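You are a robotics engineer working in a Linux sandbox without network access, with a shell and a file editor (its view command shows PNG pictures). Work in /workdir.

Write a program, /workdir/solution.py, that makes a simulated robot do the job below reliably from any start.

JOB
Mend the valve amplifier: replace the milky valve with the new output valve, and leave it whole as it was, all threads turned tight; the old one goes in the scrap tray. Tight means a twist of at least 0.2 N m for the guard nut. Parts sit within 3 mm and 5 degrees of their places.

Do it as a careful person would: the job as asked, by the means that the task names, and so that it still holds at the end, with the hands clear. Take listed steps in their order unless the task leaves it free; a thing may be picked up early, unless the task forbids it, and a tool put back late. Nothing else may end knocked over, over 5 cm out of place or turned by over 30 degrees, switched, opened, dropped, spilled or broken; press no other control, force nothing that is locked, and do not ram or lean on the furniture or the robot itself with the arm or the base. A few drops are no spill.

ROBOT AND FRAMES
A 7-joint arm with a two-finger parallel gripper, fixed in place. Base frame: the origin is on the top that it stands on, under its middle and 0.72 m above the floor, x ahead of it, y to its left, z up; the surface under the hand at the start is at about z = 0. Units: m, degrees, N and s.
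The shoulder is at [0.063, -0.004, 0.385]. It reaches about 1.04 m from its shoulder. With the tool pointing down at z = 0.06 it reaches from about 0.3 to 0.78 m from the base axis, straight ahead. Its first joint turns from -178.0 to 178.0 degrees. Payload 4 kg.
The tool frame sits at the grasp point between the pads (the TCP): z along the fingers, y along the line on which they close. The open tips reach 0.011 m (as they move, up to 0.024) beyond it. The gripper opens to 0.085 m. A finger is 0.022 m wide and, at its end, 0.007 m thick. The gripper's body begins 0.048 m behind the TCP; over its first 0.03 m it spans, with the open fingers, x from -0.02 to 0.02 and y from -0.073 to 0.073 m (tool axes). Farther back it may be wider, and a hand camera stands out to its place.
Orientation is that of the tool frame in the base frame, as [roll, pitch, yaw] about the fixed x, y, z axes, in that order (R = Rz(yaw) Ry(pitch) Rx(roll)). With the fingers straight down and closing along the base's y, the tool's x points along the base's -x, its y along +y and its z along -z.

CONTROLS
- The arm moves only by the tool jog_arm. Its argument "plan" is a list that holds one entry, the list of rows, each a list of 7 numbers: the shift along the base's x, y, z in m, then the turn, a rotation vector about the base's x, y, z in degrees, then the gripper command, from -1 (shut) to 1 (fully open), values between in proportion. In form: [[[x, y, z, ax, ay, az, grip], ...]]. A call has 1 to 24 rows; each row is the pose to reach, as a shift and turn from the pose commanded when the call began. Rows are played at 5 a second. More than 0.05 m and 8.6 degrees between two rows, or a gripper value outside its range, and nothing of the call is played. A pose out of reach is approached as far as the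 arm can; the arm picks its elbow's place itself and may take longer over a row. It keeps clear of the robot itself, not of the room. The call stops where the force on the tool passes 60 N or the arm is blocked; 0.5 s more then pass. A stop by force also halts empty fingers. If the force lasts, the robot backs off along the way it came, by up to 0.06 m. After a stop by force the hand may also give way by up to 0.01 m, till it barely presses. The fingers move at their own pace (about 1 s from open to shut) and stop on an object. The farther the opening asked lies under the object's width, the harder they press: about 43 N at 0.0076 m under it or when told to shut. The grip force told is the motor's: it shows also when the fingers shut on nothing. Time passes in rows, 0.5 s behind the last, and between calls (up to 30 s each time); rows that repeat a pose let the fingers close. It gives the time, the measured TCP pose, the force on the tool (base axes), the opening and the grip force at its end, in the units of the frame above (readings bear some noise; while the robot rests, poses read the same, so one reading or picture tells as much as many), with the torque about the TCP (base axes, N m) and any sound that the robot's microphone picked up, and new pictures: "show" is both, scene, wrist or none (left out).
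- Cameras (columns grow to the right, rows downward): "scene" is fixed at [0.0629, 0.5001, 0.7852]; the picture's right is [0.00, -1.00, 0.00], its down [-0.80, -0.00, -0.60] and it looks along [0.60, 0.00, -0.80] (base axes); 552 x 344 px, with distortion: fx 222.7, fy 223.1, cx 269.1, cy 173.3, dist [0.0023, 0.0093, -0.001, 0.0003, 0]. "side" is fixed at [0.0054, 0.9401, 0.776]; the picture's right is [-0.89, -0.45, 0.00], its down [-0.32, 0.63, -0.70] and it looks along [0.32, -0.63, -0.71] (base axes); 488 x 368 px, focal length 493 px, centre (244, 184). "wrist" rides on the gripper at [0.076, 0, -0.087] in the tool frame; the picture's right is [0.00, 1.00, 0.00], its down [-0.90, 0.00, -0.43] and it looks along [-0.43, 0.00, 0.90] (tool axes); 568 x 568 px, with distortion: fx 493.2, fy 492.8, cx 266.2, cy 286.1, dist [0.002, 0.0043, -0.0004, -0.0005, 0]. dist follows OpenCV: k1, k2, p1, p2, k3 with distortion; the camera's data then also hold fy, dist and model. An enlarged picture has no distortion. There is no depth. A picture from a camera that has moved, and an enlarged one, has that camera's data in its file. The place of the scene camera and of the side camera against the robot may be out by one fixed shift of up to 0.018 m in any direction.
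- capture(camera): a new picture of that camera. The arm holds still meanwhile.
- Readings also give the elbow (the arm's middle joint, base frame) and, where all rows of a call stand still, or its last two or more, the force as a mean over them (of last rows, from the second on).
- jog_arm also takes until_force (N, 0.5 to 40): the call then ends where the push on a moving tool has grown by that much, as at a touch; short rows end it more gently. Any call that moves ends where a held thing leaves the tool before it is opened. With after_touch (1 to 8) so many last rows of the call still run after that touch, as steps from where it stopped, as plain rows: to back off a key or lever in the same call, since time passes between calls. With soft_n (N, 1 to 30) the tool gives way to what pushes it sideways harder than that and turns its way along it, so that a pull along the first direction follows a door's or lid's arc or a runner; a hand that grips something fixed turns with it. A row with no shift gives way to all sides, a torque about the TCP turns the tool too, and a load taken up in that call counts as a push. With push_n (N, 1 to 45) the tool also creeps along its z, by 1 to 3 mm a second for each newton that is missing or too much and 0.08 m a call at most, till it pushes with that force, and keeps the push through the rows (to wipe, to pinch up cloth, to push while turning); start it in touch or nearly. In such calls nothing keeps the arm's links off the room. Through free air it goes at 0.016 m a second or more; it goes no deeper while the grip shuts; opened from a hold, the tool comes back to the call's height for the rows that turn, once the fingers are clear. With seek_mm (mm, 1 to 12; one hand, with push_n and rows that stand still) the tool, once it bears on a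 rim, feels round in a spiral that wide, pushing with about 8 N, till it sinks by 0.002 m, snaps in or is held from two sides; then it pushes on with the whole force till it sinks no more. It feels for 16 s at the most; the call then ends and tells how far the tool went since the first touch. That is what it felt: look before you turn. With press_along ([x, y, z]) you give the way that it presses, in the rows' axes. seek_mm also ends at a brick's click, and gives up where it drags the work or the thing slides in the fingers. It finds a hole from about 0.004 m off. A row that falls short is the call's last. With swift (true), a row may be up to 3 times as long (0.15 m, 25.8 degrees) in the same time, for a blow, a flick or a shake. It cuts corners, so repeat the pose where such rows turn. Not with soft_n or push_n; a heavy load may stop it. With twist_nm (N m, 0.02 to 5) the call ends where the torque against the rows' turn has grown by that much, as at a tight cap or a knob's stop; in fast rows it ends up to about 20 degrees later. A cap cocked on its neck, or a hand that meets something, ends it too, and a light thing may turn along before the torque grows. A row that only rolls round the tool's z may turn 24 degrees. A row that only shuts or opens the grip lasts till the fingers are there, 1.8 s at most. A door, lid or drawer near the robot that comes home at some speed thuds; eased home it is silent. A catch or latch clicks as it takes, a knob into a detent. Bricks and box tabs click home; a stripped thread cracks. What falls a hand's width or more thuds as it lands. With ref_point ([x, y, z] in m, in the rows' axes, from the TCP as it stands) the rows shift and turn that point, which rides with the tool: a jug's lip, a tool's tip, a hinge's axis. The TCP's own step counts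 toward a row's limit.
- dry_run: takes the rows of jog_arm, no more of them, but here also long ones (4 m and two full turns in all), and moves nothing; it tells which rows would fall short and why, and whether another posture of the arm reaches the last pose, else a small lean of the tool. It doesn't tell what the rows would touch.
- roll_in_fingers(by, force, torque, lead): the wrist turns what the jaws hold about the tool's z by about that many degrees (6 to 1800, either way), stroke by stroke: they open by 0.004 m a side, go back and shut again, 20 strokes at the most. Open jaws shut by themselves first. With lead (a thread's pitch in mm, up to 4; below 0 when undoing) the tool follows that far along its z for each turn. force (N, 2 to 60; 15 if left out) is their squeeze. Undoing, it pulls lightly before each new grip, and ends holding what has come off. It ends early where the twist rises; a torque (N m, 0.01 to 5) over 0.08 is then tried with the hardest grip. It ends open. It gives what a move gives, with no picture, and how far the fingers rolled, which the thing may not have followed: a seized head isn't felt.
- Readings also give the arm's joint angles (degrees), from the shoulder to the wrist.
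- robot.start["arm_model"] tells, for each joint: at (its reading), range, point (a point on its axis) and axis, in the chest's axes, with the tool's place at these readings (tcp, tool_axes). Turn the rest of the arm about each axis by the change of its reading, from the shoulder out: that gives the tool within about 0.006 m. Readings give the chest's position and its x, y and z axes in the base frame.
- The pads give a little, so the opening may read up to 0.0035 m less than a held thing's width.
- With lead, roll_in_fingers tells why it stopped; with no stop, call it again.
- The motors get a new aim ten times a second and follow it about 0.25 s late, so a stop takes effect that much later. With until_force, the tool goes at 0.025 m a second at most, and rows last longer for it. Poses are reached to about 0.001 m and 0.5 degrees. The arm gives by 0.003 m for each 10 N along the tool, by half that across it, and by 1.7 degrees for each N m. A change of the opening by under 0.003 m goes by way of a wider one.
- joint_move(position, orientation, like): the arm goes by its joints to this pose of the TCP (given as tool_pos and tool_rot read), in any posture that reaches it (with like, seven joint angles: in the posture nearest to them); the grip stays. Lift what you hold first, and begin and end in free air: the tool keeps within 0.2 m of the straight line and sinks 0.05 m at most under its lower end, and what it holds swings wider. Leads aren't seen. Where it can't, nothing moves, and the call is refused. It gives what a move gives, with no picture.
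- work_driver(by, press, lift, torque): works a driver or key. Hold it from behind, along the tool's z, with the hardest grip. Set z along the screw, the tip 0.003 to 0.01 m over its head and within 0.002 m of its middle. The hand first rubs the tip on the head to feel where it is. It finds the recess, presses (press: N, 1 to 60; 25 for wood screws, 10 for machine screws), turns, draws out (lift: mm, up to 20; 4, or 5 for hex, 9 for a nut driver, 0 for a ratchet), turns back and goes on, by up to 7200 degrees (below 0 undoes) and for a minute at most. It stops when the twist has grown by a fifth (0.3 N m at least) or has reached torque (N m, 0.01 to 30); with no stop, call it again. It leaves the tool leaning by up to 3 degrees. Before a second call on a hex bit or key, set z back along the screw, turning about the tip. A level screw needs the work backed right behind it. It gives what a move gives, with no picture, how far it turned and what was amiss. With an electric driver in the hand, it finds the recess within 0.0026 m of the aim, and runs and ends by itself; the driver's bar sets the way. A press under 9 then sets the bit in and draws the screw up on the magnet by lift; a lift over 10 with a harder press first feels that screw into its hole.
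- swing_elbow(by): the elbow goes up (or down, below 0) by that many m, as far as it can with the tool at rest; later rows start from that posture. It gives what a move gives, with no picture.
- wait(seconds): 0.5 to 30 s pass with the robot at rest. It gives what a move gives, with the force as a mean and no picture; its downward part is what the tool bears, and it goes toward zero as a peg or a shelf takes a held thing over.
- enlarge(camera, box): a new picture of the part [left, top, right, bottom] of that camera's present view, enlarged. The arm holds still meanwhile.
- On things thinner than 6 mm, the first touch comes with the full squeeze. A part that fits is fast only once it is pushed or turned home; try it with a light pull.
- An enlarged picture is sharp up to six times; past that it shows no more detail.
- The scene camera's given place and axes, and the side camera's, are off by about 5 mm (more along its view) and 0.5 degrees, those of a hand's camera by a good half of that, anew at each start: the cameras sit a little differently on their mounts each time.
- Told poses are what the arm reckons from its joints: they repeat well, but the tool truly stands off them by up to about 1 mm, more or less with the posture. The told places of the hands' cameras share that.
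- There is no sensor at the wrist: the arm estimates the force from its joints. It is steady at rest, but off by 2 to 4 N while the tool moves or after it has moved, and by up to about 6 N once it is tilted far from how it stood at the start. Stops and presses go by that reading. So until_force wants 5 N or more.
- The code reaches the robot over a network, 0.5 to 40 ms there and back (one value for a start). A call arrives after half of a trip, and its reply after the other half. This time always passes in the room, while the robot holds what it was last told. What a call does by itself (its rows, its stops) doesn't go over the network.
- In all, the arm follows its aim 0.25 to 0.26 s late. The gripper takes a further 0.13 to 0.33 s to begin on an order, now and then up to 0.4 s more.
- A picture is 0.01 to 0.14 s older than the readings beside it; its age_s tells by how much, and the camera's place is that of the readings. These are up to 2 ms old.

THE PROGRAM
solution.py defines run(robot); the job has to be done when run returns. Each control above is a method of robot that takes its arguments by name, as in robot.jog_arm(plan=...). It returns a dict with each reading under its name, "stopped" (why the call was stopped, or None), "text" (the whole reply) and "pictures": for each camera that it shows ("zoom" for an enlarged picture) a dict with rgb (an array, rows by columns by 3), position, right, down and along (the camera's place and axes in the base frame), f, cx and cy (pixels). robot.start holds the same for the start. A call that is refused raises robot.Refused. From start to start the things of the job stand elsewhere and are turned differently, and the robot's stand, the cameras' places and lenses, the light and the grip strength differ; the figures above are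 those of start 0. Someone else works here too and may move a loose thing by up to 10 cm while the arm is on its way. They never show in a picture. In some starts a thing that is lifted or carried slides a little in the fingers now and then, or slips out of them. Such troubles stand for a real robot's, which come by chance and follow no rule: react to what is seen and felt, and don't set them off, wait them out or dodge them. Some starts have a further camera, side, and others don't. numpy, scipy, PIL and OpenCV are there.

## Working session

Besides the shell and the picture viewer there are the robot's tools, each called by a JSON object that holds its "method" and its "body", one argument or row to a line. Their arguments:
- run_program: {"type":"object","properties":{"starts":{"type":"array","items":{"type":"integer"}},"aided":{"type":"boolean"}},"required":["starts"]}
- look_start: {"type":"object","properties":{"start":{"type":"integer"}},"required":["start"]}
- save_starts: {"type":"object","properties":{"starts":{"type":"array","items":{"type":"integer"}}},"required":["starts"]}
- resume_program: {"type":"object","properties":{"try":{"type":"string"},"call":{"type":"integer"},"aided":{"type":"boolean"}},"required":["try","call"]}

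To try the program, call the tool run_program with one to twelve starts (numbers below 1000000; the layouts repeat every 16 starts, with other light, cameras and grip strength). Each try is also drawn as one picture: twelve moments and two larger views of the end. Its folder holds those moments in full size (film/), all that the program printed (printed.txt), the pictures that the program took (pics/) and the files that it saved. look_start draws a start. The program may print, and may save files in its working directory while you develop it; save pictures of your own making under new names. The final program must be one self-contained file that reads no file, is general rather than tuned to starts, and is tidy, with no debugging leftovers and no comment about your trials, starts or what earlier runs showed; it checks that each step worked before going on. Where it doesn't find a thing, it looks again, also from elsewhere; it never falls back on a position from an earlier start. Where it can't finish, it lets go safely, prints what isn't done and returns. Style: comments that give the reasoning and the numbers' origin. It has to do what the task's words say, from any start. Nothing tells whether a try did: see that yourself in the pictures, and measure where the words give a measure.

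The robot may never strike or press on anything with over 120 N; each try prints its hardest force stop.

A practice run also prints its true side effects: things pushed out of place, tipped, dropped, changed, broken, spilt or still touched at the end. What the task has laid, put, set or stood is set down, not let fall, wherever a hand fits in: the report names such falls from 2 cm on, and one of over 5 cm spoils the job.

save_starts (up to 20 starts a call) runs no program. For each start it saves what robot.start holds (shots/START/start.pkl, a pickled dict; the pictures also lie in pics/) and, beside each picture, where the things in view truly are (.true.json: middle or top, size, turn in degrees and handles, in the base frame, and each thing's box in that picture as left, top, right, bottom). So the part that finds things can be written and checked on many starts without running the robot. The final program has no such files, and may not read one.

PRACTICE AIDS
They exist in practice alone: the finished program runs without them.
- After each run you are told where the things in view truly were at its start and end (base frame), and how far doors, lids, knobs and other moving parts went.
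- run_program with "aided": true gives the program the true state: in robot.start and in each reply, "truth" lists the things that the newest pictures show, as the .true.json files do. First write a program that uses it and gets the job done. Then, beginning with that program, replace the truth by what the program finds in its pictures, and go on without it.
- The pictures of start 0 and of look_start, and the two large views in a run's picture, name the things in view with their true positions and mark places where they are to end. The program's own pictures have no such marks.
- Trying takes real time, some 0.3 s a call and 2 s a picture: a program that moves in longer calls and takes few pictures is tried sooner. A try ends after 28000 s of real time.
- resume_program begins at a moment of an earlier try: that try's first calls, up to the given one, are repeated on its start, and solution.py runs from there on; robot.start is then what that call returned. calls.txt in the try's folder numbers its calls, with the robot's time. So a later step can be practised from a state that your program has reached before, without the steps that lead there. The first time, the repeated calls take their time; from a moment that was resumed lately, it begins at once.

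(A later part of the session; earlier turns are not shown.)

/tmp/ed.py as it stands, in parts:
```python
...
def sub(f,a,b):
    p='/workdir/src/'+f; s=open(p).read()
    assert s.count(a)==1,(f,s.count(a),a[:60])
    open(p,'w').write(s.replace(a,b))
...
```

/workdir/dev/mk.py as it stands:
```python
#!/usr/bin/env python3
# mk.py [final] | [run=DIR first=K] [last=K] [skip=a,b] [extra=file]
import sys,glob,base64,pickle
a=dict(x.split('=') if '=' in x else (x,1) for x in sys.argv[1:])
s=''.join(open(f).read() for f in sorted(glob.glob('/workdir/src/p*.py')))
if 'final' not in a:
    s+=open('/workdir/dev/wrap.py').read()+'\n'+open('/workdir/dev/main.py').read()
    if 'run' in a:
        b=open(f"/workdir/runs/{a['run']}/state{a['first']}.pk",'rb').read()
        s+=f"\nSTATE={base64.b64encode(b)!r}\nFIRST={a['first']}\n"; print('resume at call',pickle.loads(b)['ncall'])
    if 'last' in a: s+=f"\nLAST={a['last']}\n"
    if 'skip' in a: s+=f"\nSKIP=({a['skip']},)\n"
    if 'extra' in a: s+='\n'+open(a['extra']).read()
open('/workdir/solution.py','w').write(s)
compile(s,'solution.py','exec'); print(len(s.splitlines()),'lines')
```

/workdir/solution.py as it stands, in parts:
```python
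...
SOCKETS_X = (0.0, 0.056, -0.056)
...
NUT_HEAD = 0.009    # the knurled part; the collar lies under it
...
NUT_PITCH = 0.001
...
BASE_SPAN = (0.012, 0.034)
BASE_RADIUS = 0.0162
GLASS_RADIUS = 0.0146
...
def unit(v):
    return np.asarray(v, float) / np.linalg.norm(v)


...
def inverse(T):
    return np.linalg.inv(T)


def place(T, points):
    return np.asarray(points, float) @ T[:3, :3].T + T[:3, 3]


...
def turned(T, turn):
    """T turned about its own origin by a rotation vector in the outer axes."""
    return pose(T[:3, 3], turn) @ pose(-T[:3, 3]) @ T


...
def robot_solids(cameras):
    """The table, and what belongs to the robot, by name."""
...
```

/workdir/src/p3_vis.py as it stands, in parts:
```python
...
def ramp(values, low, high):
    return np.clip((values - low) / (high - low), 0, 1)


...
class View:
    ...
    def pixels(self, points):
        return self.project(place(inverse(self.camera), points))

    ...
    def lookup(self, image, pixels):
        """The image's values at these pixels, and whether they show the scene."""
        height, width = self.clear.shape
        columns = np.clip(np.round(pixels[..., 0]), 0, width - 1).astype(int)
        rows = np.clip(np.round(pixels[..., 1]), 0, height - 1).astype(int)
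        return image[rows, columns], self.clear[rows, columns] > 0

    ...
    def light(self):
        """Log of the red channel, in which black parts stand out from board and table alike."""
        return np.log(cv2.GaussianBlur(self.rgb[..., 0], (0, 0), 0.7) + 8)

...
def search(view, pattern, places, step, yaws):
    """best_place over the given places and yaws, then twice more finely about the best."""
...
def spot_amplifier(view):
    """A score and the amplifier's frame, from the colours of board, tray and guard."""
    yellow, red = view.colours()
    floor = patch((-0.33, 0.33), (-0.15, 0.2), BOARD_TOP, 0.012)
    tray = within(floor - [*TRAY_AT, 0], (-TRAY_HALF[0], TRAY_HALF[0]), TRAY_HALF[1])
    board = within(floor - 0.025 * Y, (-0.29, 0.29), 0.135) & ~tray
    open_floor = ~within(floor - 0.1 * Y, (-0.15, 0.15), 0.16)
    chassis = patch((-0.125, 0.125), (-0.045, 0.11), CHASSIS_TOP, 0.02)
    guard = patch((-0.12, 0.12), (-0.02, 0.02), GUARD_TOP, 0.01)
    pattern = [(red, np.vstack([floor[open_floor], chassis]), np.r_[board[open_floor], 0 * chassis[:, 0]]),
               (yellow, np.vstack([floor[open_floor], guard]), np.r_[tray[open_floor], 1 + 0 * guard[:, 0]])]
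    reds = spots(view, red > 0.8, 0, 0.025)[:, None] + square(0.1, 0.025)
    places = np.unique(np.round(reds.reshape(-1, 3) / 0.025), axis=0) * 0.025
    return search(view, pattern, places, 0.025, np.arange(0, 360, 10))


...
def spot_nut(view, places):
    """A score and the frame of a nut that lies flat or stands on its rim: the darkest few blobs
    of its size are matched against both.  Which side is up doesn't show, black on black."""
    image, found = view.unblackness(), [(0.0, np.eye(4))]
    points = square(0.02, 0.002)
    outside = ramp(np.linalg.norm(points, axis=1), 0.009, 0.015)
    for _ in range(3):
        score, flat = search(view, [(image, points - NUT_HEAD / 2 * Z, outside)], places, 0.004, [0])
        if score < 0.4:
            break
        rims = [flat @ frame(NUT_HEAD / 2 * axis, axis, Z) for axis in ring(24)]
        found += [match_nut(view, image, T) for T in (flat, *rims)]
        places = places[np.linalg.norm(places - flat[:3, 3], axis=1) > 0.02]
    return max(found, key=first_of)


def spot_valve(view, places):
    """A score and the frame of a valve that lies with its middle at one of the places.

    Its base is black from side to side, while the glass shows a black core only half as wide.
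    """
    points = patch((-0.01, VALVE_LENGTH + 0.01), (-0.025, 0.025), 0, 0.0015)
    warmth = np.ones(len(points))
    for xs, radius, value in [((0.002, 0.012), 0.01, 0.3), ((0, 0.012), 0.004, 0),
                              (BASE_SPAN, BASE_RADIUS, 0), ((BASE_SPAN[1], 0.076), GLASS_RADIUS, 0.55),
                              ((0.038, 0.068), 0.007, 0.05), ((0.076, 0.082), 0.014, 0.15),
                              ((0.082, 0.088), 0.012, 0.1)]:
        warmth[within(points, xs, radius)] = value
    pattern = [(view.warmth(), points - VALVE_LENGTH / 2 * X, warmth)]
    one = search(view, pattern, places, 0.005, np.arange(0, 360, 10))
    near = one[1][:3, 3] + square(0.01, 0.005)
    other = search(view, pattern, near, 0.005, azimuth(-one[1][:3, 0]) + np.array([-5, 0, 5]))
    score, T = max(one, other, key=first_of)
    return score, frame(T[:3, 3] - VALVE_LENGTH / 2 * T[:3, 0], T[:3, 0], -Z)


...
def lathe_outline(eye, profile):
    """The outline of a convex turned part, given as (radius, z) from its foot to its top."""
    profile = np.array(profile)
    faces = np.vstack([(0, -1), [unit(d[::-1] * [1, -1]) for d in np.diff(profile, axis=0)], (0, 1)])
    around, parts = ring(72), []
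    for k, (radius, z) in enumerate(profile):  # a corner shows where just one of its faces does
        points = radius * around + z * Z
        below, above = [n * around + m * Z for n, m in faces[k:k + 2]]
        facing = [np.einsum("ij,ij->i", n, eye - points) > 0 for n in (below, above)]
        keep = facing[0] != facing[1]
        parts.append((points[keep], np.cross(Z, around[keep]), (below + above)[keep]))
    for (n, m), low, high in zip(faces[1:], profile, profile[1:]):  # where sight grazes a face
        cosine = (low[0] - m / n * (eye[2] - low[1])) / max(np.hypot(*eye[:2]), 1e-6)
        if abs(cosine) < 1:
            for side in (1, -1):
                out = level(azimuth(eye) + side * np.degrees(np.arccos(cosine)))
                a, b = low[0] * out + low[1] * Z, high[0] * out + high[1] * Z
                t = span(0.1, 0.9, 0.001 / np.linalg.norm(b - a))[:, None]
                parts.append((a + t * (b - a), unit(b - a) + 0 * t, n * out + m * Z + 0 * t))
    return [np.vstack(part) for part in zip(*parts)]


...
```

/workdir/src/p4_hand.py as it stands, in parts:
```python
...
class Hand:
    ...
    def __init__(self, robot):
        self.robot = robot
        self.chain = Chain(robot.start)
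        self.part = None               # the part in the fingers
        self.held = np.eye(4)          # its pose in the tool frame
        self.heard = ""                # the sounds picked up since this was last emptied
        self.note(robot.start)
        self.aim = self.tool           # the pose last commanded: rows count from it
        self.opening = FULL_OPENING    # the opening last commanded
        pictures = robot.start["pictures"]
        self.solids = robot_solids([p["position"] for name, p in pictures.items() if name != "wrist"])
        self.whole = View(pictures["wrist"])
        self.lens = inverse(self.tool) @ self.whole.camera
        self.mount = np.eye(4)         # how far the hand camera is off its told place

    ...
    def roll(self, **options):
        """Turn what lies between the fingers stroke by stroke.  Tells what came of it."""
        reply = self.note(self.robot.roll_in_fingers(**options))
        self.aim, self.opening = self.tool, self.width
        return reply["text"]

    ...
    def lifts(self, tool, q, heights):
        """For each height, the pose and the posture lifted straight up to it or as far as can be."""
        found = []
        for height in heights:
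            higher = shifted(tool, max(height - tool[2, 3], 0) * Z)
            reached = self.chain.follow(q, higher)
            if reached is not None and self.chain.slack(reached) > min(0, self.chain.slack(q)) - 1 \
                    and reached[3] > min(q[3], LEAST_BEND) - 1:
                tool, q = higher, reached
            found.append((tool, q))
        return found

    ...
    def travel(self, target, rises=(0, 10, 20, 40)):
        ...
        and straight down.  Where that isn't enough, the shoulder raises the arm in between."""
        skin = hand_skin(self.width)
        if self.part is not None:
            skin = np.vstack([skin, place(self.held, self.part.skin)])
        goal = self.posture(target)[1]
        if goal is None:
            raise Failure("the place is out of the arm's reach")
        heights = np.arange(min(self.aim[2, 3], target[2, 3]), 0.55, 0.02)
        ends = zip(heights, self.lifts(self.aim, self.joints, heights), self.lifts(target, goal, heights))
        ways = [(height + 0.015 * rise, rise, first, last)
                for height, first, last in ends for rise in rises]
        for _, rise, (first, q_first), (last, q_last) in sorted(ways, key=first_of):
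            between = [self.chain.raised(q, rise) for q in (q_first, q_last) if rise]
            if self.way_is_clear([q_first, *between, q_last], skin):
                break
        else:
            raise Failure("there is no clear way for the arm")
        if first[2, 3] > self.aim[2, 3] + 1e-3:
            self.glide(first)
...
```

```bash
cd /workdir && cat src/p5_parts.py; sed -n 1,250p src/p6_job.py
```

```text
# ---------------------------------------------------------------- the loose parts

class Part:
    """A loose part: where it was last known to be, and how it is found and gripped.

    Each kind of part tells:
        skin, middle   points on it and its middle, in its own frame
        rest           how high that frame lies over what the part lies on
        opening        how far the fingers open for it
        widths         between which widths they read when they hold it
        sure           the score that a spot must pass to be this part
        parking        where it is best laid aside, in the amplifier's frame
        lyings         the poses in which it may be laid down at the origin
    """

    def __init__(self, name, at):
        self.name = name
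        self.pose = at              # where it last lay
        self.near = self.centre()   # where it last was, lying or carried
        self.astray = False         # whether it has to be looked for

    def centre(self):
        return place(self.pose, self.middle)

    def bottom(self):
        return place(self.pose, self.skin)[:, 2].min()

    def solid(self):
        return Solid(self.pose, *zip(self.skin.min(0), self.skin.max(0)))

    def measure(self, hand):
        """Its pose in the tool frame, as far as the hand camera can tell it."""
        return hand.held


class Nut(Part):
    skin = np.vstack([tube_skin(NUT_RADIUS, (-NUT_HEAD, 0), 0.005),
                      tube_skin(COLLAR_RADIUS, (-NUT_HEIGHT, -NUT_HEAD), 0.005)])
    middle = -NUT_HEAD / 2 * Z
    rest = NUT_HEIGHT
    opening = 0.036
    widths = (0.007, 0.031)     # from across the head's faces to across its corners
    head_width = 0.022          # over this, the fingers hold the head by its knurled rim
    sure = 0.75
    grip_height = fingertip(0.026) - NUT_HEAD - 0.0005  # on its stud, the pads just cover the head
    tip_height = 0.0015         # when it lies loose, they end this far over the floor
    leans = (0, 20, -20, 42, -42)   # any farther forward, and the camera would touch the floor
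    far_lean = 65                   # backward, the hand's body would from here on

    def __init__(self, name, home, x):
        self.seat = home @ pose((x, 0, NUT_HEIGHT))     # its pose when it is fully home
        self.undone = 0     # how many turns it is from there, or None when it is off its thread
        # The way there is short, and doesn't pass over the new valve, which a nut could break.
        self.parking = (min(x, -0.02), -0.16, 0)
        super().__init__(name, self.seat)

    def on_thread(self):
        return shifted(self.seat, self.undone * NUT_PITCH * Z)

    def is_flat(self):
        return abs(self.pose[2, 2]) > 0.9

    def spot(self, view, places):
        return spot_nut(view, places)

    def sight(self, hand):
        """Its pose as seen from just above the grasp, or None if it isn't there."""
        view = hand.look(self.centre(), 0.04)
        image = view.unblackness()
        score, seen = match_nut(view, image, self.pose)
        if score < self.sure:
            return None
        if self.is_flat():
            seen, _, _ = fit([view], [image], nut_outline, seen, (0.003, 0.003, 0, 0, 0, 0),
                             (0.003, 0.002, 0.001, 0.0007))
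        return seen

    def grasps(self):
        """The more nearly the fingers come at its top face, the more nearly upright they can
        lay it down.  Whatever their lean, the pads reach almost to the floor at its middle,
        or a little to one side where it lies against a wall."""
        axis, grasps = self.pose[:3, 2], []
        yaws = azimuth(axis) + np.arange(0, 360, 15 if self.is_flat() else 90)
        for yaw, lean, aside in product(yaws, (*self.leans, self.far_lean), (0, 0.006, -0.006)):
            back = np.copysign(PAD_HALF, lean) * level(2 * lean)[0] + aside
            corner = self.centre() - back * level(yaw)
            corner[2] = self.bottom() + self.tip_height
            tool = leaning(corner, yaw, lean)
            askew = np.degrees(np.arccos(np.clip(-tool[:3, 2] @ axis, -1, 1)))
            by_faces = abs(tool[:3, 1] @ axis)  # held so, it can be moved but not turned over
            grasps.append((6 * askew + 2 * abs(lean) + 200 * (lean == self.far_lean)
                           + 200 * (aside != 0) + 400 * by_faces, tool))
        return grasps

    def lyings(self, held, along, outward):
        """As nearly upright as the hand can lean, so that even one that lay upside down comes
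        right in two goes: first onto its rim, then onto its collar."""
        lean = max(self.leans, key=lambda lean: round((leaning(0 * Z, 0, lean) @ held)[2, 2], 2))
        T = leaning(0.001 * Z, 0, lean) @ held
        T = shifted(T, [*-T[:2, 3], max(0, -place(T, self.skin)[:, 2].min())])
        return [pose(turn=yaw * Z) @ T for yaw in outward + np.arange(0, 360, 45)]


class Guard(Part):
    skin = box_skin(*np.outer(GUARD_HALF, [-1, 1]), (-GUARD_DEPTH, 0), 0.01)
    middle = -GUARD_DEPTH / 2 * Z
    rest = GUARD_DEPTH
    opening = 0.068
    widths = (0.046, 0.053)
    sure = 0.55
    parking = (-0.1, -0.24, 0)
    grip_height = fingertip(0.05) - GUARD_DEPTH + 0.003  # the tips end 3 mm above its edges

    def lyings(self, held, along, outward):
        return [pose(self.rest * Z, (along + yaw) * Z) for yaw in (0, 180)]

    def spot(self, view, places):
        score, T = spot_guard(view, places, np.arange(0, 180, 10))
        return score, T if T[:3, 0] @ self.pose[:3, 0] > 0 else turned(T, 180 * Z)

    def fit(self, view, guess, spread):
        """Its pose from its edges, or None if too few of them are where they should be."""
        T, _, share = fit([view], [-view.yellowness()], guard_outline, guess, spread,
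                          (0.006, 0.004, 0.003, 0.002, 0.0012, 0.001))
        return T if share > 0.45 else None

    def sight(self, hand):
        return self.fit(hand.look(), self.pose, (0.005, 0.005, 0.002, 1, 2, 2))

    def measure(self, hand):
        seen = self.fit(hand.look(), hand.tool @ hand.held, (0.005, 0.001, 0.003, 0.5, 4, 0.5))
        return hand.held if seen is None else inverse(hand.tool) @ seen

    def grasps(self):
        return [(0, self.pose @ frame(self.grip_height * Z, -Z, side * X)) for side in (1, -1)]


class Valve(Part):
    skin = np.vstack([tube_skin(0.01, (0, BASE_SPAN[0]), 0.006),
                      tube_skin(BASE_RADIUS, (BASE_SPAN[0], VALVE_LENGTH), 0.006)])
    middle = VALVE_LENGTH / 2 * Z
    rest = (BASE_RADIUS + GLASS_RADIUS) / 2
    opening = 0.039
    widths = (0.026, 0.034)
    sure = 0.55
    parking = (-0.22, -0.18, 0)

    def lying(self, yaw):
        return frame(self.rest * Z - VALVE_LENGTH / 2 * level(yaw), level(yaw), -Z)

    def lyings(self, held, along, outward):
        return [self.lying(outward + yaw) for yaw in (180, 135, 225, 100, 260)]

    def spot(self, view, places):
        return spot_valve(view, places)

    def sight(self, hand):
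        score, seen = spot_valve(hand.look(), self.centre() + square(0.012, 0.004))
        return seen if score > self.sure and seen[:3, 2] @ self.pose[:3, 2] > 0.95 else None

    def measure(self, hand):
        """If it slides, it mostly pivots between the pads, by up to 20 degrees.  Only its base
        shows clearly enough to tell, and only where that is held out under the camera."""
        base = np.mean(BASE_SPAN) * Z
        if place(hand.held, base)[0] < 0.015:
            return hand.held
        guess = hand.tool @ hand.held
        view = hand.look(place(guess, 0.03 * Z), 0.045)
        best = (0.45, guess)
        for pivot in (0, 10, -10, -20):
            start = guess @ pose((-0.0002 * pivot, 0, GLASS_MIDDLE), pivot * Y)
            seen, _, share = fit([view], [view.light()], valve_outline, start,
                                 (0.002, 0.0005, 0.005, 0.5, 6, 0),
                                 (0.004, 0.003, 0.002, 0.001, 0.0007))
            best = max(best, (share - 0.006 * abs(pivot), seen @ pose(-GLASS_MIDDLE * Z)),
                       key=first_of)
        # The picture tells the base's place along the axis well, but its depth only to 4 mm;
        # within that, the grasp tells it better.
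        change = inverse(guess) @ best[1]
        shift = place(change, base) - base
        return hand.held @ (change if abs(shift[0]) > 0.004 else pose(shift[2] * Z))

    @staticmethod
    def grasp(lean, along=GLASS_MIDDLE, roll=0):
        """The tool's pose in the valve's frame: it comes along x, `lean` degrees off the valve's
        axis, with the camera over the base, and the tips' lowest corner 11 mm past the axis.
        Rolled about that axis one tip goes lower, so then they go less deep."""
        c, s, _ = level(lean)
        depth = 0.011 - 0.02 * abs(level(roll)[1])
        back = fingertip(0.03) * s + PAD_HALF * abs(c) - depth
        return pose(turn=roll * Z) @ frame((along + back * c / s) * Z - back * X,
                                           s * X - c * Z, -s * Z - c * X)

    def grasps(self):
        """First those across the glass, with which it goes between the other valves and lies
        flat in the tray; then any that lifts it, to lay it down where such a grasp fits."""
        good = [(3 * abs(lean - 70) + 3 * abs(roll) + 3000 * abs(along - GLASS_MIDDLE),
                 self.pose @ self.grasp(lean, along, roll))
                for lean, roll, along in product((60, 65, 70, 80), (0, 10, -10),
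                                                 (0.05, GLASS_MIDDLE, 0.064))]
        ends = (np.eye(4), pose(VALVE_LENGTH * Z, 180 * X))
        other = [(200 + abs(lean - 90) + 3 * abs(roll) + 1000 * abs(along - VALVE_LENGTH / 2),
                  self.pose @ end @ self.grasp(lean, along, roll))
                 for lean, roll, along, end in product(range(45, 121, 15), range(-20, 21, 10),
                                                       span(0.022, 0.067, 0.012), ends)]
        return good + other


# ---------------------------------------------------------------- handling any part

class Bench:
    """Finds the amplifier, and finds, picks up and lays down loose parts about it."""

    def __init__(self, robot):
        self.hand = Hand(robot)
        self.amp = np.eye(4)    # the amplifier's frame
        self.front = None       # a picture of the table in front of it
        self.bare = None        # which of that picture's pixels show bare table

    def settle_amplifier(self, amp):
        self.amp = amp
        self.hand.solids.update(bench_solids(amp))

    def settle(self, part, at):
        """Note where a part lies."""
        part.pose, part.astray = at, False
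        part.near = part.centre()
        self.hand.solids[part.name] = part.solid()

    # ---- finding

    def views_of_room(self):
        """The pictures of the start, then pictures from high over the table all round."""
        robot = self.hand.robot
        yield [View(picture) for picture in robot.start["pictures"].values()]
        for side in (0, 45, -45, 80, -90):
            self.hand.reaches(downward(0.5 * level(side) + 0.5 * Z, side))
            yield [self.hand.look(), View(robot.capture(camera="scene")["pictures"]["scene"])]

    def locate_amplifier(self):
        """Find it roughly, then exactly by its guard.  Seeing the guard from three sides also
        tells how the hand camera sits on its mount."""
        hand = self.hand
        for views in self.views_of_room():
            score, amp = max(map(spot_amplifier, views), key=first_of)
            if score < 0.45:
                continue
            self.settle_amplifier(amp)
            view = hand.look_down_on(place(amp, GUARD_TOP * Z), 0.32)
            if view is None:
                continue
            places = place(amp, square(0.05, 0.004) + GUARD_TOP * Z)
            score, guard = spot_guard(view, places, azimuth(amp[:3, 0]) + np.arange(-8, 9, 2), True)
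            if score < 0.6:
                continue
            self.settle_amplifier(shifted(guard, -GUARD_TOP * Z))
            views = [view]
            for side in azimuth(guard[:3, 0]) + np.array([90, 180, 270]):
                tool = downward(guard[:3, 3] + 0.105 * Z + 0.02 * level(side), side)
                if hand.easiest([(0, tool)], FULL_OPENING) is not None and hand.reaches(tool):
                    views.append(hand.look())
            guard, mount, share = fit(
                views, [-view.yellowness() for view in views], guard_outline, guard,
                (0.005, 0.005, 0, 0, 0, 1), (0.005, 0.004, 0.003, 0.002, 0.0012, 0.001),
                mount_spread=(0.003, 0.003, 0.004, 0.4, 0.4, 0.4))
            if share > 0.5:
                hand.mount = mount
                return self.settle_amplifier(shifted(guard, -GUARD_TOP * Z))
        raise Failure("the amplifier is nowhere to be seen")

    def resting_places(self, centre, radius, floors):
        """A grid of points round a centre, each on the highest of these floors that is there."""
        points = centre * [1, 1, 0] + square(radius, 0.006) - Z
        for solid in (self.hand.solids[name] for name in floors if name in self.hand.solids):
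            over = solid.distances(points * [1, 1, 0] + (solid.top - 0.001) * Z) < 0
            points[over, 2] = np.maximum(points[over, 2], solid.top)
        return points[points[:, 2] >= 0]

    def survey(self, near, shelves=(), but=()):
        """Pictures from above a point, then from ever farther round it.  Each is given for the
        floors and for each shelf, without the known things that stand on them, together with
        the resting places that it shows: first the near ones, then all."""
        hand = self.hand
        centres = near + np.vstack([np.zeros(3), 0.15 * ring(6), 0.35 * ring(10)])
        # The hand stays over the table in front of the leaflet, and off the robot's own foot.
        in_front = within(place(inverse(self.amp), centres) + 0.17 * Y, (-0.45, 0.45), 0.34)
        for centre in centres[in_front & (np.hypot(*centres[:, :2].T) > 0.25)]:
            centre[2] = self.resting_places(centre, 0.01, (*FLOORS, *shelves))[:, 2].max()
            whole = hand.look_down_on(centre)
            if whole is None:
                continue
            for radius, floors in product((0.03, 0.15), [*[(name,) for name in shelves], FLOORS]):
                places = self.resting_places(centre, radius, floors)
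                if len(places):
                    view = whole.without([hand.solids[name] for name in hand.lower(hand.solids, 0.3)
                                          if name not in (*floors, *but)], places[:, 2].min())
                    yield view, places[view.lookup(view.clear, view.pixels(places))[1]]

    def find(self, part):
        """Look for a part.  One that was last above the amplifier may lie on it.  If no picture
        leaves it beyond doubt, as in deep shade, a fair match near its last place will do."""
        self.hand.solids.pop(part.name, None)
        best = (part.sure - 0.13, None)
        for view, places in self.survey(part.near, self.hand.lower(SHELVES, part.near[2] + 0.01)):
            score, at = part.spot(view, places + part.rest * Z)
            if score > part.sure:
                return self.settle(part, at)
            away = np.hypot(*(at[:3, 3] - part.near)[:2])
            best = max(best, (score - 0.5 * away, at), key=first_of)
        if best[1] is None:
            raise Failure(f"the {part.name} is nowhere to be seen")
        self.settle(part, best[1])

    # ---- picking up

    def close_on(self, part, opening=SHUT):
        """Shut the fingers on a part.  Raises Lost, with them open, unless they read its width."""
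        hand = self.hand
        hand.grip(opening)
        if not part.widths[0] < hand.width < part.widths[1]:
            hand.grip(part.opening)
            part.astray = True
            raise Lost(f"the fingers missed the {part.name}")
        hand.part, hand.held = part, inverse(hand.tool) @ part.pose
        x, _, z, origin = hand.held[:3].T
        if abs(z[1]) < 0.5:  # the pads draw its axis into the plane midway between them
            across = np.cross(Y, z) * np.copysign(1, np.cross(Y, z) @ x)
            hand.held = frame(origin * [1, 0, 1], z * [1, 0, 1], across)
        hand.solids.pop(part.name, None)

    def reach_for(self, part, grasp):
        """Come down on a grasp and shut the fingers.  Raises Lost if the part isn't there."""
        if self.hand.feel(grasp) > 0.004:
            part.astray = True
            raise Lost(f"the fingers landed on something by the {part.name}")
        self.close_on(part)

    def touching(self, part):
        """The names of a part and of the shelves under it, which the fingers may come close to."""
        return (part.name, *self.hand.lower(SHELVES, part.bottom() + 0.002))

    def confirm(self, part):
        """Look again from above for a part that can't be made out from its grasp, as in glare.
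        Tells whether it lies as it did; if so, what is known of which side is up is kept."""
        believed, centre = part.pose, part.centre()
        self.find(part)
        same = (np.linalg.norm(part.centre() - centre) < 0.004
                and abs(part.pose[:3, 2] @ believed[:3, 2]) > 0.9)
        if same:
            self.settle(part, shifted(believed, part.centre() - centre))
        return same

    def approach(self, part):
        """Bring the hand over a part that lies loose, and give the grasp.  Since the part may
        have been moved, it is looked at once more from there, and looked for if it is gone."""
        hand, confirmed = self.hand, False
        for attempt in range(10):
            if part.astray:
                self.find(part)
            grasp = hand.easiest(part.grasps(), part.opening, but=self.touching(part))
            hand.grip(part.opening)
            if grasp is None or not hand.reaches(shifted(grasp, HOVER * Z)):
                self.nudge(part, attempt)
                continue
            seen = part.pose if confirmed else part.sight(hand)
            if seen is None:
                confirmed = self.confirm(part)
                continue
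            confirmed = False
            grasp = seen @ inverse(part.pose) @ grasp
            self.settle(part, seen)
            if hand.easiest([(0, grasp)], part.opening, 0, self.touching(part)) is not None:
                hand.glide(shifted(grasp, HOVER * Z))
                return grasp
        raise Failure(f"the fingers can't get at the {part.name}")

    def take_hold(self, part):
        self.reach_for(part, self.approach(part))

    def rise(self):
        """Go straight up out of a tight place."""
        if self.hand.feel(shifted(self.hand.aim, HOVER * Z), force=15, stride=0.005) > 0.01:
            raise Failure("the hand is caught")

    def rake(self, part, way, length):
        """The pose from which the shut fingers can push a part this way and this far, with
        nothing in their way or the part's, to where there is a grasp; or None."""
        hand, touching = self.hand, self.touching(part)
        but = (*touching, *hand.lower(FLOORS, part.bottom() + 0.002))
        stroke = [pose(s * way) for s in span(0, length, 0.01)]
        rooms = [hand.clearance(T @ part.pose, part.skin, but) for T in stroke]
        grasps = [(cost, stroke[-1] @ grasp) for cost, grasp in part.grasps()]
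        if (min(rooms) < min(rooms[0] - 0.002, 0.002)
                or hand.easiest(grasps, part.opening, 0.008, touching) is None):
            return None
        rear = part.centre() - np.ptp(place(part.pose, part.skin) @ way) / 2 * way
        skin, across, choices = hand_skin(SHUT), np.cross(Z, way), []
        for lean, side, face, aside in product((5, 15, 25, 35, 45), range(0, 360, 30),
                                               (0, 25, -25, 180, 155, 205), (0, 1, -1, 2, -2)):
            tool = frame(rear - RUN_UP * way + 0.004 * aside * across,
                         place(pose(turn=lean * level(side)), -Z), level(azimuth(across) + face))
            tool = tool @ pose(-fingertip(SHUT) * Z)
            tool[2, 3] += part.bottom() + 0.003 - place(tool, skin)[:, 2].min()
            choices.append((2 * lean + 20 * abs(aside) + 40 * (face % 180 > 0), tool))
        stroke.append(pose((length + 0.02) * way))

        def can_push(tool):
            return (all(hand.clearance(T @ tool, skin, but) > 0.003 for T in stroke)
                    and hand.posture(stroke[-1] @ tool)[1] is not None)

        return hand.easiest(choices, SHUT, but=touching[1:], allowed=can_push)

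    def nudge(self, part, attempt):
        """Push a part that the fingers can't get round to where they can.  Each attempt
        prefers another way."""
        hand = self.hand
        axes = [*part.pose[:3, 2::-1].T, *self.amp[:3, :2].T]
        ways = [unit(side * axis * [1, 1, 0]) for axis in axes if abs(axis[2]) < 0.5
                for side in (1, -1)]
        hand.grip(SHUT)
        for length, way in product((0.04, 0.07, 0.1), np.roll(ways, -attempt, axis=0)):
            tool = self.rake(part, way, length)
            if tool is not None and hand.reaches(shifted(tool, HOVER * Z)):
                if hand.feel(tool) < 0.004:
                    # The fingers' backs stand about 15 mm ahead of their middle.
                    hand.feel(shifted(tool, (RUN_UP - 0.015 + length) * way), force=8)
                    hand.glide(shifted(hand.aim, -0.012 * way))
                self.rise()
                part.near, part.astray = part.centre() + length * way, True
                return
        raise Failure(f"the fingers can't get at the {part.name}")

    # ---- laying down

    def open_hand(self, at):
        """Let go of the part held, which rests at this pose."""
        hand = self.hand
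        part, hand.part = hand.part, None
        self.settle(part, at)
        hand.grip(part.opening)

    def set_down(self, tool):
        """Lower the part held until it rests, and let go.  Tells whether the place was free."""
        hand = self.hand
        lying = tool @ hand.held
        hand.travel(shifted(tool, HOVER * Z))
        hand.held = hand.part.measure(hand)
        if hand.easiest([(0, lying @ inverse(hand.held))], hand.part.opening) is not None:
            tool = lying @ inverse(hand.held)  # it may have slid in the fingers
            hand.glide(shifted(tool, HOVER * Z))
        free = hand.feel(shifted(tool, -0.02 * Z)) < 0.02 + 0.018
        if free:
            self.open_hand(lying)
        self.rise()
        return free

    def is_free(self, lying):
        """Whether the part held would lie on bare table at this pose, well away from the rest."""
```

```bash
cd /workdir && sed -n 251,680p src/p6_job.py
```

```text
        skin = self.hand.part.skin
        bare, clear = self.front.lookup(self.bare, self.front.pixels(place(lying, 1.2 * skin)))
        return (bare & clear).all() and self.hand.clearance(lying, skin, ("table",)) > 0.025

    def park(self):
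        """Lay the part held on the table in front of the board."""
        hand, part = self.hand, self.hand.part
        wanted = place(self.amp, part.parking)
        points = place(self.amp, patch((-0.32, 0.12), (-0.32, -0.14), 0, 0.02))
        lyings = part.lyings(hand.held, azimuth(self.amp[:3, 0]), hand.outward(wanted))
        choices = [(1000 * np.linalg.norm(point - wanted), shifted(tool, point))
                   for tool in lyings @ inverse(hand.held) for point in points]
        for _ in range(4):
            tool = hand.easiest(choices, part.opening, least=0.015,
                                allowed=lambda tool: self.is_free(tool @ hand.held))
            if tool is None:
                break
            if self.set_down(tool):
                return
            choices = [c for c in choices if np.linalg.norm(gap(c[1], tool)[0]) > 0.06]
        raise Failure(f"there is no free place for the {part.name}")

    def persist(self, attempt):
        """Do something; each time its part is lost, get clear and begin it again."""
        for _ in range(20):
            try:
                return attempt()
            except Lost as trouble:
                print(f"Trying again: {trouble}.")
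                self.rise()
        raise Failure("it keeps going wrong")


# ---------------------------------------------------------------- the job

class Job(Bench):
    """The steps of the repair."""

    def __init__(self, robot):
        super().__init__(robot)
        self.nuts = []
        self.guard = self.old = self.new = None
        self.home = None    # the guard's pose on its studs
        self.tray = None    # the scrap tray's frame
        self.socket = None  # a valve's pose in the milky one's socket

    def take_stock(self):
        """Find all that the job needs before anything is taken apart."""
        self.locate_amplifier()
        self.home = self.amp @ pose(GUARD_TOP * Z)
        self.guard = Guard("guard", self.home)
        self.nuts = [Nut(f"{k} nut", self.home, x) for k, x in zip(("first", "second"), STUDS_X)]
        for part in (*self.nuts, self.guard):
            self.settle(part, part.pose)
        self.settle_tray(self.amp @ pose((*TRAY_AT, 0)))
        self.new = Valve("new valve", self.amp @ pose((*STAND_AT, 0)))  # the search begins here
        self.find(self.new)
        self.front = self.hand.look_down_on(place(self.amp, (-0.1, -0.19, 0)), 0.42)
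        if self.front is None:
            raise Failure("the table in front of the amplifier is out of reach")
        image = self.front.unblackness()  # shade takes off up to 0.4, a thing or the floor over 1
        self.bare = image > np.median(image) - 0.7

    # ---- nuts

    def over_stud(self, nut, turn):
        """Bring the hand over a nut's stud, turned this far from the middle of its range.  Gives
        the tool's pose for the nut when it is fully home."""
        hand, top = self.hand, nut.seat[:3, 3]
        tool = downward(top + nut.grip_height * Z, hand.outward(top))
        hand.travel(shifted(tool, HOVER * Z))
        hand.spin(turn)
        return turned(tool, turn * Z)

    def stroke(self, nut, angle):
        """Turn the nut held, following its thread; a positive angle undoes it.  At the thread's
        end it is drawn up with about 5 N, or it would drop back in turn after turn."""
        nut.undone += angle / 360
        self.hand.spin(angle, NUT_PITCH * angle / 360 + 0.0015 * (nut.undone >= NUT_TURNS))

    def regrip(self, nut, angle, opening=SHUT):
        """Let go of a nut on its thread, turn the hand back by this angle, and grip it again."""
        self.open_hand(nut.on_thread())
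        self.hand.spin(angle, nut.pose[2, 3] + nut.grip_height - self.hand.aim[2, 3])
        self.close_on(nut, opening)

    def nut_holds(self):
        """Pull lightly on the nut held.  If it isn't on its thread, it comes 12 mm up."""
        before = self.hand.aim
        if self.hand.feel(shifted(before, 0.012 * Z), force=6, stride=0.002) < 0.006:
            return False
        self.hand.move(before)
        return True

    def unscrew(self, nut):
        self.settle(nut, nut.on_thread())
        self.hand.grip(nut.opening)
        home = self.over_stud(nut, -STROKE / 2)
        self.reach_for(nut, shifted(home, nut.undone * NUT_PITCH * Z))
        for _ in range(2 * NUT_TURNS * 360 // STROKE):
            self.stroke(nut, STROKE)
            if nut.undone >= NUT_TURNS:
                nut.undone = None
                if not self.nut_holds():
                    return
                nut.undone = NUT_TURNS - STROKE / 360
            self.regrip(nut, -STROKE)
        raise Failure(f"the {nut.name} doesn't come off")

    def is_on_stud(self, nut):
        """Whether a nut is on its stud; one that slips just over it drops back onto the thread."""
        if nut.astray:
            self.find(nut)
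            if np.linalg.norm(gap(nut.pose, nut.seat)[0]) > 0.006:
                nut.undone = None
            elif nut.undone is None:
                nut.undone = NUT_TURNS
        return nut.undone is not None

    def take_off_nut(self, k):
        nut = self.nuts[k]
        if self.is_on_stud(nut):
            self.unscrew(nut)
        else:
            self.take_hold(nut)
            self.rise()
        self.park_nut(nut)

    def park_nut(self, nut):
        """It may topple as it is let go, so it is looked for before it is next gripped."""
        self.park()
        nut.astray = True

    def feels_upright(self, nut, grasp):
        """Set the fingertips on a nut's head, on either side of where its collar may be.  If the
        collar is up, they go deeper by its 4 mm; if the nut is askew, they stop higher."""
        hand = self.hand
        hand.grip(0.019)
        height = hand.feel(grasp, force=6) + nut.tip_height
        hand.glide(shifted(grasp, 0.02 * Z))
        hand.grip(nut.opening)
        if height < (NUT_HEAD + NUT_HEIGHT) / 2:
            self.settle(nut, nut.pose @ pose(-NUT_HEIGHT * Z, 180 * X))
            raise Lost(f"the {nut.name} lies upside down")
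        return height < NUT_HEIGHT + 0.0025

    def lift_nut_upright(self, nut):
        """A nut that can't be gripped upright and square is laid down more nearly so."""
        if self.is_on_stud(nut):
            return self.unscrew(nut)
        grasp = self.approach(nut)
        upright = (min(nut.pose[2, 2], -grasp[2, 2]) > 0.99
                   and np.hypot(*gap(grasp, nut.pose)[0][:2]) < 0.001
                   and self.feels_upright(nut, grasp))
        self.reach_for(nut, grasp)
        self.rise()
        if not upright:
            self.park_nut(nut)
            raise Lost(f"the {nut.name} had to be laid upright")

    def start_nut(self, nut):
        """Set the nut held on its stud and give it a first stroke.  Tells whether it took."""
        hand = self.hand
        self.over_stud(nut, STROKE / 2)
        if hand.width < nut.head_width:  # it has twisted in the fingers
            return False
        entry = shifted(nut.seat, NUT_TURNS * NUT_PITCH * Z)
        tool = shifted(hand.aim, gap(hand.aim @ hand.held, entry)[0])
        # It drops onto the stud from up to 1 mm off; it is least sure to be central along the pads.
        for x, y in 0.0013 * np.array([(0, 0), (1, 0), (-1, 0), (0, 1), (0, -1), (2, 0), (-2, 0)]):
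            hand.glide(shifted(tool @ pose((x, y, 0)), 0.01 * Z))
            hand.feel(shifted(tool @ pose((x, y, 0)), -0.008 * Z), force=6, stride=0.002)
            hand.move(shifted(hand.aim, -0.0015 * Z))  # the arm gives: this presses with 5 N
            hand.spin(-STROKE, -NUT_PITCH * STROKE / 360)
            hand.move(shifted(hand.aim, 0.0015 * Z))
            if self.nut_holds():
                nut.undone = NUT_TURNS - STROKE / 360
                return True
            hand.spin(STROKE)
        return False

    def tighten(self, nut):
        """Turn a nut that is nearly home till it resists.  The torque reading may be 0.15 N m
        out, so twice the 0.2 N m that counts as tight is asked."""
        hand = self.hand
        self.open_hand(nut.seat)
        hand.spin(STROKE / 2)
        for _ in range(3):
            if "rose to the torque" in hand.roll(by=720, force=20, torque=0.4, lead=1000 * NUT_PITCH):
                nut.undone = 0
                return
        raise Failure(f"the {nut.name} doesn't get tight")

    def put_on_nut(self, k):
        nut = self.nuts[k]
        self.lift_nut_upright(nut)
        if not self.start_nut(nut):
            self.park_nut(nut)
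            raise Lost(f"the {nut.name} didn't take on its thread")
        while nut.undone > 1:  # all but the last turn, with a light grip that can't strip the thread
            self.regrip(nut, STROKE, 0.02)
            self.stroke(nut, -STROKE)
        self.tighten(nut)
        self.rise()

    # ---- guard

    def take_off_guard(self):
        """Its place is noted as the camera sees it from the grasp, as it will again at the end."""
        hand, guard = self.hand, self.guard
        self.take_hold(guard)
        hand.held = guard.measure(hand)
        shift, turn = gap(self.home, hand.tool @ hand.held)
        if np.linalg.norm(shift) < 0.003 and np.linalg.norm(turn) < 2:
            self.home = hand.tool @ hand.held
        self.rise()
        self.park()

    def put_on_guard(self):
        hand, guard = self.hand, self.guard
        self.take_hold(guard)
        self.rise()
        # It fits either way round, but goes back as it was if the arm can do that.
        ends = [(5 * yaw, turned(self.home, yaw * Z) @ inverse(hand.held)) for yaw in (0, 180)]
        tool = hand.easiest(ends, guard.opening)
        if tool is None:
            raise Failure("the guard's place is out of reach")
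        home = tool @ hand.held
        hand.travel(shifted(tool, HOVER * Z))
        for _ in range(6):
            hand.held = guard.measure(hand)
            tool = home @ inverse(hand.held)
            hand.glide(shifted(tool, 0.02 * Z))
            # On the studs' tips it stands 8 mm or more too high.
            if hand.feel(shifted(tool, -0.005 * Z)) > 0.005 + 0.003:
                hand.seek(0.003, 10)
            if hand.tool[2, 3] < tool[2, 3] + 0.003:
                self.open_hand(home)
                self.rise()
                seen = guard.sight(hand)
                if seen is None or np.linalg.norm(gap(seen, home)[0]) > 0.004:
                    raise Lost("the guard doesn't sit in its place")
                return
            hand.glide(shifted(hand.aim, 0.015 * Z))
        self.park()
        raise Lost("the guard didn't go over its studs")

    # ---- valves

    def domes(self):
        """How light the top of what stands in each socket is."""
        height = VALVE_SEAT + VALVE_LENGTH
        view = self.hand.look_down_on(place(self.amp, height * Z), 0.2)
        if view is None:
            raise Failure("the valves can't be seen")
        top = square(0.007, 0.001) + (height - 0.002) * Z
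        return {x: np.median(view.lookup(view.light(), view.pixels(place(self.amp, top + x * X)))[0])
                for x in SOCKETS_X}

    def find_milky_valve(self):
        """A sound valve has a dark mirror in its dome; where air has got in, that turns white."""
        domes = self.domes()
        x = max(domes, key=domes.get)
        if domes[x] < sorted(domes.values())[1] + 0.3:
            raise Failure("no valve looks milky")
        self.socket = self.amp @ pose((x, 0, VALVE_SEAT), 90 * Z)
        self.old = Valve("milky valve", self.socket)
        del self.hand.solids["valve", x]
        self.settle(self.old, self.socket)

    def at_socket(self, valve, held):
        """The tool's pose with a valve, held so, home in the socket; None if there is no room.
        The hand comes from the front, between the other two valves."""
        seats = [(abs(yaw), turned(self.socket, yaw * Z) @ inverse(held)) for yaw in range(-10, 11, 5)]
        return self.hand.easiest(seats, valve.opening, 0.001, (valve.name,))

    def pull(self, valve):
        hand = self.hand
        self.settle(valve, self.socket)
        grasp = self.at_socket(valve, inverse(Valve.grasp(70)))
        if grasp is None:
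            raise Failure("the socket is out of reach")
        hand.grip(valve.opening)
        hand.travel(shifted(grasp, (HOVER + 0.02) * Z))
        try:
            self.reach_for(valve, grasp)
        except Lost:
            valve.near = valve.near - 0.04 * self.amp[:3, 1]
            raise
        hand.move(shifted(hand.aim, 0.025 * Z), 0.002, until_force=35)  # it takes some 12 N
        if hand.tool[2, 3] < grasp[2, 3] + 0.015:
            raise Failure(f"the {valve.name} doesn't come out")

    def pick_up_valve(self, valve):
        """One that slides half of the way out of the fingers is put back and gripped anew."""
        hand = self.hand
        for may_regrip in (True, True, False):
            self.take_hold(valve)
            grasp = hand.aim
            self.rise()
            held = valve.measure(hand)
            slid = (place(held, valve.middle) - place(hand.held, valve.middle))[2] > 0.005
            if not (slid and may_regrip and self.set_down(grasp)):
                hand.held = held
                return

    def lift_valve(self, valve):
        """A valve that was last in or over the socket is felt for there first."""
        if np.linalg.norm((valve.near - self.socket[:3, 3])[:2]) < 0.015:
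            self.pull(valve)
            self.rise()
        else:
            self.pick_up_valve(valve)

    def secure_new_valve(self):
        """The amplifier shares its board with the new valve, which may roll by half a turn when
        that is handled.  If it could roll over the edge, it is laid on the table first."""
        valve = self.new
        if valve.astray:
            self.find(valve)
        roll = np.pi * valve.rest * np.cross(Z, valve.pose[:3, 2])
        ends = (valve.centre() + np.outer([0, 1, -1], roll)) * [1, 1, 0]
        on_board = self.hand.solids["board"].distances(ends) < 0
        if on_board[0] and not on_board.all():
            self.pick_up_valve(valve)
            self.park()

    def settle_tray(self, tray):
        self.tray = tray
        self.hand.solids.update(tray_solids(tray))

    def find_tray(self):
        inside = (*tray_solids(self.tray), self.old.name)
        for view, places in self.survey(self.tray[:3, 3], but=inside):
            score, tray = spot_tray(view, places * [1, 1, 0])
            if score > 0.7:
                return self.settle_tray(tray)
        raise Failure("the scrap tray is nowhere to be seen")

    def scrap_milky_valve(self):
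        hand, valve = self.hand, self.old
        self.lift_valve(valve)
        floor = place(self.tray, TRAY_FLOOR * Z)
        lyings = [shifted(valve.lying(yaw), floor) for yaw in range(0, 360, 15)]
        tool = hand.easiest([(0, T @ inverse(hand.held)) for T in lyings
                             if hand.clearance(T, valve.skin, FLOORS) > 0.006], valve.opening)
        if tool is None or not self.set_down(tool):
            self.park()
        self.find_tray()
        self.find(valve)
        if (np.abs(place(inverse(self.tray), valve.centre())[:2]) > TRAY_HALF).any():
            raise Lost("the milky valve isn't in the tray")

    def plug_in_new_valve(self):
        hand, valve = self.hand, self.new
        self.lift_valve(valve)
        tool = self.at_socket(valve, hand.held)
        if tool is None or hand.width > 2 * GLASS_RADIUS + 0.001:
            self.park()
            raise Lost("the new valve has to be gripped another way")
        hand.travel(shifted(tool, (HOVER + 0.02) * Z))
        hand.held = valve.measure(hand)
        tool = self.at_socket(valve, hand.held)
        if tool is not None:
            hand.glide(shifted(tool, HOVER * Z))
            hand.heard = ""
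            # On top of the socket it stands 12 mm high; in it, 4 mm, till some 13 N snap it home.
            if hand.feel(shifted(tool, -0.005 * Z)) > 0.005 + 0.008:
                hand.seek(0.006, 20)
            if "snap" not in hand.heard:
                hand.move(shifted(hand.aim, -0.012 * Z), 0.001, until_force=22)
            if "snap" in hand.heard:
                hand.move(shifted(hand.aim, (hand.tool[2, 3] - hand.aim[2, 3]) * Z))
                self.open_hand(self.socket)
                return self.rise()
        self.rise()
        self.park()
        raise Lost("the new valve didn't snap into its socket")

    # ---- the whole

    def withdraw(self):
        """Leave the hand high over the amplifier, clear of everything."""
        self.hand.look_down_on(place(self.amp, GUARD_TOP * Z), 0.32)

    def give_up(self):
        """Lay the part held aside, or else let go of it where it rests, and get the hand clear."""
        hand = self.hand
        troubles = (Failure, Lost, hand.robot.Refused)
        with suppress(*troubles):
            if hand.part is not None:
                self.rise()
                self.park()
        with suppress(*troubles):
            if hand.part is not None:
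                hand.feel(shifted(hand.aim, -hand.aim[2, 3] * Z))
                self.open_hand(hand.tool @ hand.held)
        with suppress(*troubles):
            self.rise()
            self.withdraw()

    def steps(self):
        """The order is that of the leaflet behind the amplifier."""
        return [("find the amplifier and the new valve", self.take_stock),
                ("keep the new valve from rolling away", self.secure_new_valve),
                ("take off the first nut", partial(self.take_off_nut, 0)),
                ("take off the second nut", partial(self.take_off_nut, 1)),
                ("take off the guard", self.take_off_guard),
                ("find the milky valve", self.find_milky_valve),
                ("find the scrap tray", self.find_tray),
                ("put the milky valve in the scrap tray", self.scrap_milky_valve),
                ("plug in the new valve", self.plug_in_new_valve),
                ("put the guard back", self.put_on_guard),
                ("tighten the second nut", partial(self.put_on_nut, 1)),
                ("tighten the first nut", partial(self.put_on_nut, 0)),
                ("withdraw the hand", self.withdraw)]


def run(robot):
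    job = Job(robot)
    steps = job.steps()
    for k, (name, step) in enumerate(steps):
        try:
            job.persist(step)
        except (Failure, Lost, robot.Refused) as trouble:
            print(f"Could not {name}: {trouble}.")
            print("Not done:", "; ".join(name for name, _ in steps[k:]))
            return job.give_up()
    print("The amplifier is mended.")
```

```bash
cd /workdir && cat /tmp/ed.py && cat > /tmp/t1.py <<'EOF'
import sys; sys.path.insert(0,'/tmp')
from ed import *
import os; os.chdir('/workdir')
def rep(f,a,b):
    f='/workdir/src/'+f; s=open(f).read(); assert s.count(a)==1,(f,a,s.count(a)); open(f,'w').write(s.replace(a,b))
rep('p3_vis.py','''    pattern = [(red, np.vstack([floor[open_floor], chassis]), np.r_[board[open_floor], 0 * chassis[:, 0]]),
               (yellow, np.vstack([floor[open_floor], guard]), np.r_[tray[open_floor], 1 + 0 * guard[:, 0]])]
''','''    floor, board, tray = floor[open_floor], board[open_floor], tray[open_floor]
    pattern = [(red, np.vstack([floor, chassis]), np.r_[board, np.zeros(len(chassis))]),
               (yellow, np.vstack([floor, guard]), np.r_[tray, np.ones(len(guard))])]
''')
rep('p3_vis.py','''        score, flat = search(view, [(image, points - NUT_HEAD / 2 * Z, outside)], places, 0.004, [0])
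''','''        score, flat = search(view, pattern, places, 0.004, [0])
''')
rep('p3_vis.py','''    outside = ramp(np.linalg.norm(points, axis=1), 0.009, 0.015)
    for _ in range(3):
''','''    outside = ramp(np.linalg.norm(points, axis=1), 0.009, 0.015)
    pattern = [(image, points - NUT_HEAD / 2 * Z, outside)]
    for _ in range(3):
''')
rep('p3_vis.py','''    for xs, radius, value in [((0.002, 0.012), 0.01, 0.3), ((0, 0.012), 0.004, 0),
                              (BASE_SPAN, BASE_RADIUS, 0), ((BASE_SPAN[1], 0.076), GLASS_RADIUS, 0.55),
                              ((0.038, 0.068), 0.007, 0.05), ((0.076, 0.082), 0.014, 0.15),
                              ((0.082, 0.088), 0.012, 0.1)]:
''','''    for xs, radius, value in [((0.002, 0.012), 0.01, 0.3),                    # pins
                              ((0, 0.012), 0.004, 0),                         # spigot
                              (BASE_SPAN, BASE_RADIUS, 0),
                              ((BASE_SPAN[1], 0.076), GLASS_RADIUS, 0.55),
                              ((0.038, 0.068), 0.007, 0.05),                  # core
                              ((0.076, 0.082), 0.014, 0.15),                  # dome
                              ((0.082, 0.088), 0.012, 0.1)]:
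''')
rep('p3_vis.py','''    faces = np.vstack([(0, -1), [unit(d[::-1] * [1, -1]) for d in np.diff(profile, axis=0)], (0, 1)])
''','''    walls = [unit(d[::-1] * [1, -1]) for d in np.diff(profile, axis=0)]
    faces = np.vstack([(0, -1), walls, (0, 1)])
''')
rep('p4_hand.py','''        self.solids = robot_solids([p["position"] for name, p in pictures.items() if name != "wrist"])
''','''        fixed = [picture["position"] for name, picture in pictures.items() if name != "wrist"]
        self.solids = robot_solids(fixed)
''')
rep('p4_hand.py','''"""For each height, the pose and the posture lifted straight up to it or as far as can be."""''',
 '''"""For each height, the pose and posture lifted straight up to it or as far as can be."""''')
rep('p4_hand.py','''        ends = zip(heights, self.lifts(self.aim, self.joints, heights), self.lifts(target, goal, heights))
''','''        ends = zip(heights, self.lifts(self.aim, self.joints, heights),
                   self.lifts(target, goal, heights))
''')
rep('p6_job.py','''            if "rose to the torque" in hand.roll(by=720, force=20, torque=0.4, lead=1000 * NUT_PITCH):
''','''            outcome = hand.roll(by=720, force=20, torque=0.4, lead=1000 * NUT_PITCH)
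            if "rose to the torque" in outcome:
''')
rep('p6_job.py','''        while nut.undone > 1:  # all but the last turn, with a light grip that can't strip the thread
''','''        while nut.undone > 1:  # all but the last turn, with a grip too light to strip the thread
''')
rep('p6_job.py','''        return {x: np.median(view.lookup(view.light(), view.pixels(place(self.amp, top + x * X)))[0])
                for x in SOCKETS_X}
''','''        light = view.light()
        return {x: np.median(view.lookup(light, view.pixels(place(self.amp, top + x * X)))[0])
                for x in SOCKETS_X}
''')
rep('p6_job.py','''        seats = [(abs(yaw), turned(self.socket, yaw * Z) @ inverse(held)) for yaw in range(-10, 11, 5)]
''','''        seats = [(abs(yaw), turned(self.socket, yaw * Z) @ inverse(held))
                 for yaw in range(-10, 11, 5)]
''')
EOF
python3 /tmp/t1.py && awk 'length>100 {print FILENAME":"FNR": "length}' src/*.py; python3 dev/mk.py final
cat > /tmp/unused.py <<'EOF'
import ast,collections
s=open('/workdir/solution.py').read(); t=ast.parse(s)
uses=collections.Counter(); defs=[]
for n in ast.walk(t):
    if isinstance(n,ast.Name) and isinstance(n.ctx,ast.Load): uses[n.id]+=1
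    if isinstance(n,ast.Attribute) and isinstance(n.ctx,ast.Load): uses[n.attr]+=1
for n in ast.walk(t):
    if isinstance(n,(ast.FunctionDef,ast.ClassDef)): defs.append(n.name)
    if isinstance(n,ast.Name) and isinstance(n.ctx,ast.Store): defs.append(n.id)
    if isinstance(n,ast.Attribute) and isinstance(n.ctx,ast.Store): defs.append(n.attr)
    if isinstance(n,(ast.Import,ast.ImportFrom)): defs+= [a.asname or a.name for a in n.names]
print(sorted({d for d in defs if not uses[d]}))
for f in ast.walk(t):
    if isinstance(f,ast.FunctionDef):
        loads={n.id for n in ast.walk(f) if isinstance(n,ast.Name) and isinstance(n.ctx,ast.Load)}
        st={n.id for n in ast.walk(f) if isinstance(n,ast.Name) and isinstance(n.ctx,ast.Store)}|{a.arg for a in f.args.args}
        u=st-loads-{'_','self'}
        if u: print(f.name,f.lineno,u)
EOF
python3 /tmp/unused.py; grep -n -i -E "trial|start [0-9]|earlier|runs? |debug|TODO" solution.py
```

```text
import re
def sub(f,a,b):
    p='/workdir/src/'+f; s=open(p).read()
    assert s.count(a)==1,(f,s.count(a),a[:60])
    open(p,'w').write(s.replace(a,b))
def between(f,a,b,new):
    p='/workdir/src/'+f; s=open(p).read()
    assert s.count(a)==1,(f,s.count(a),a[:60])
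    i=s.index(a); j=s.index(b,i+1) if b else len(s)
    open(p,'w').write(s[:i]+new+s[j:])
1900 lines
['_', 'run']
lyings 1105 {'along'}
lyings 1124 {'held', 'outward'}
lyings 1161 {'held', 'along'}
```

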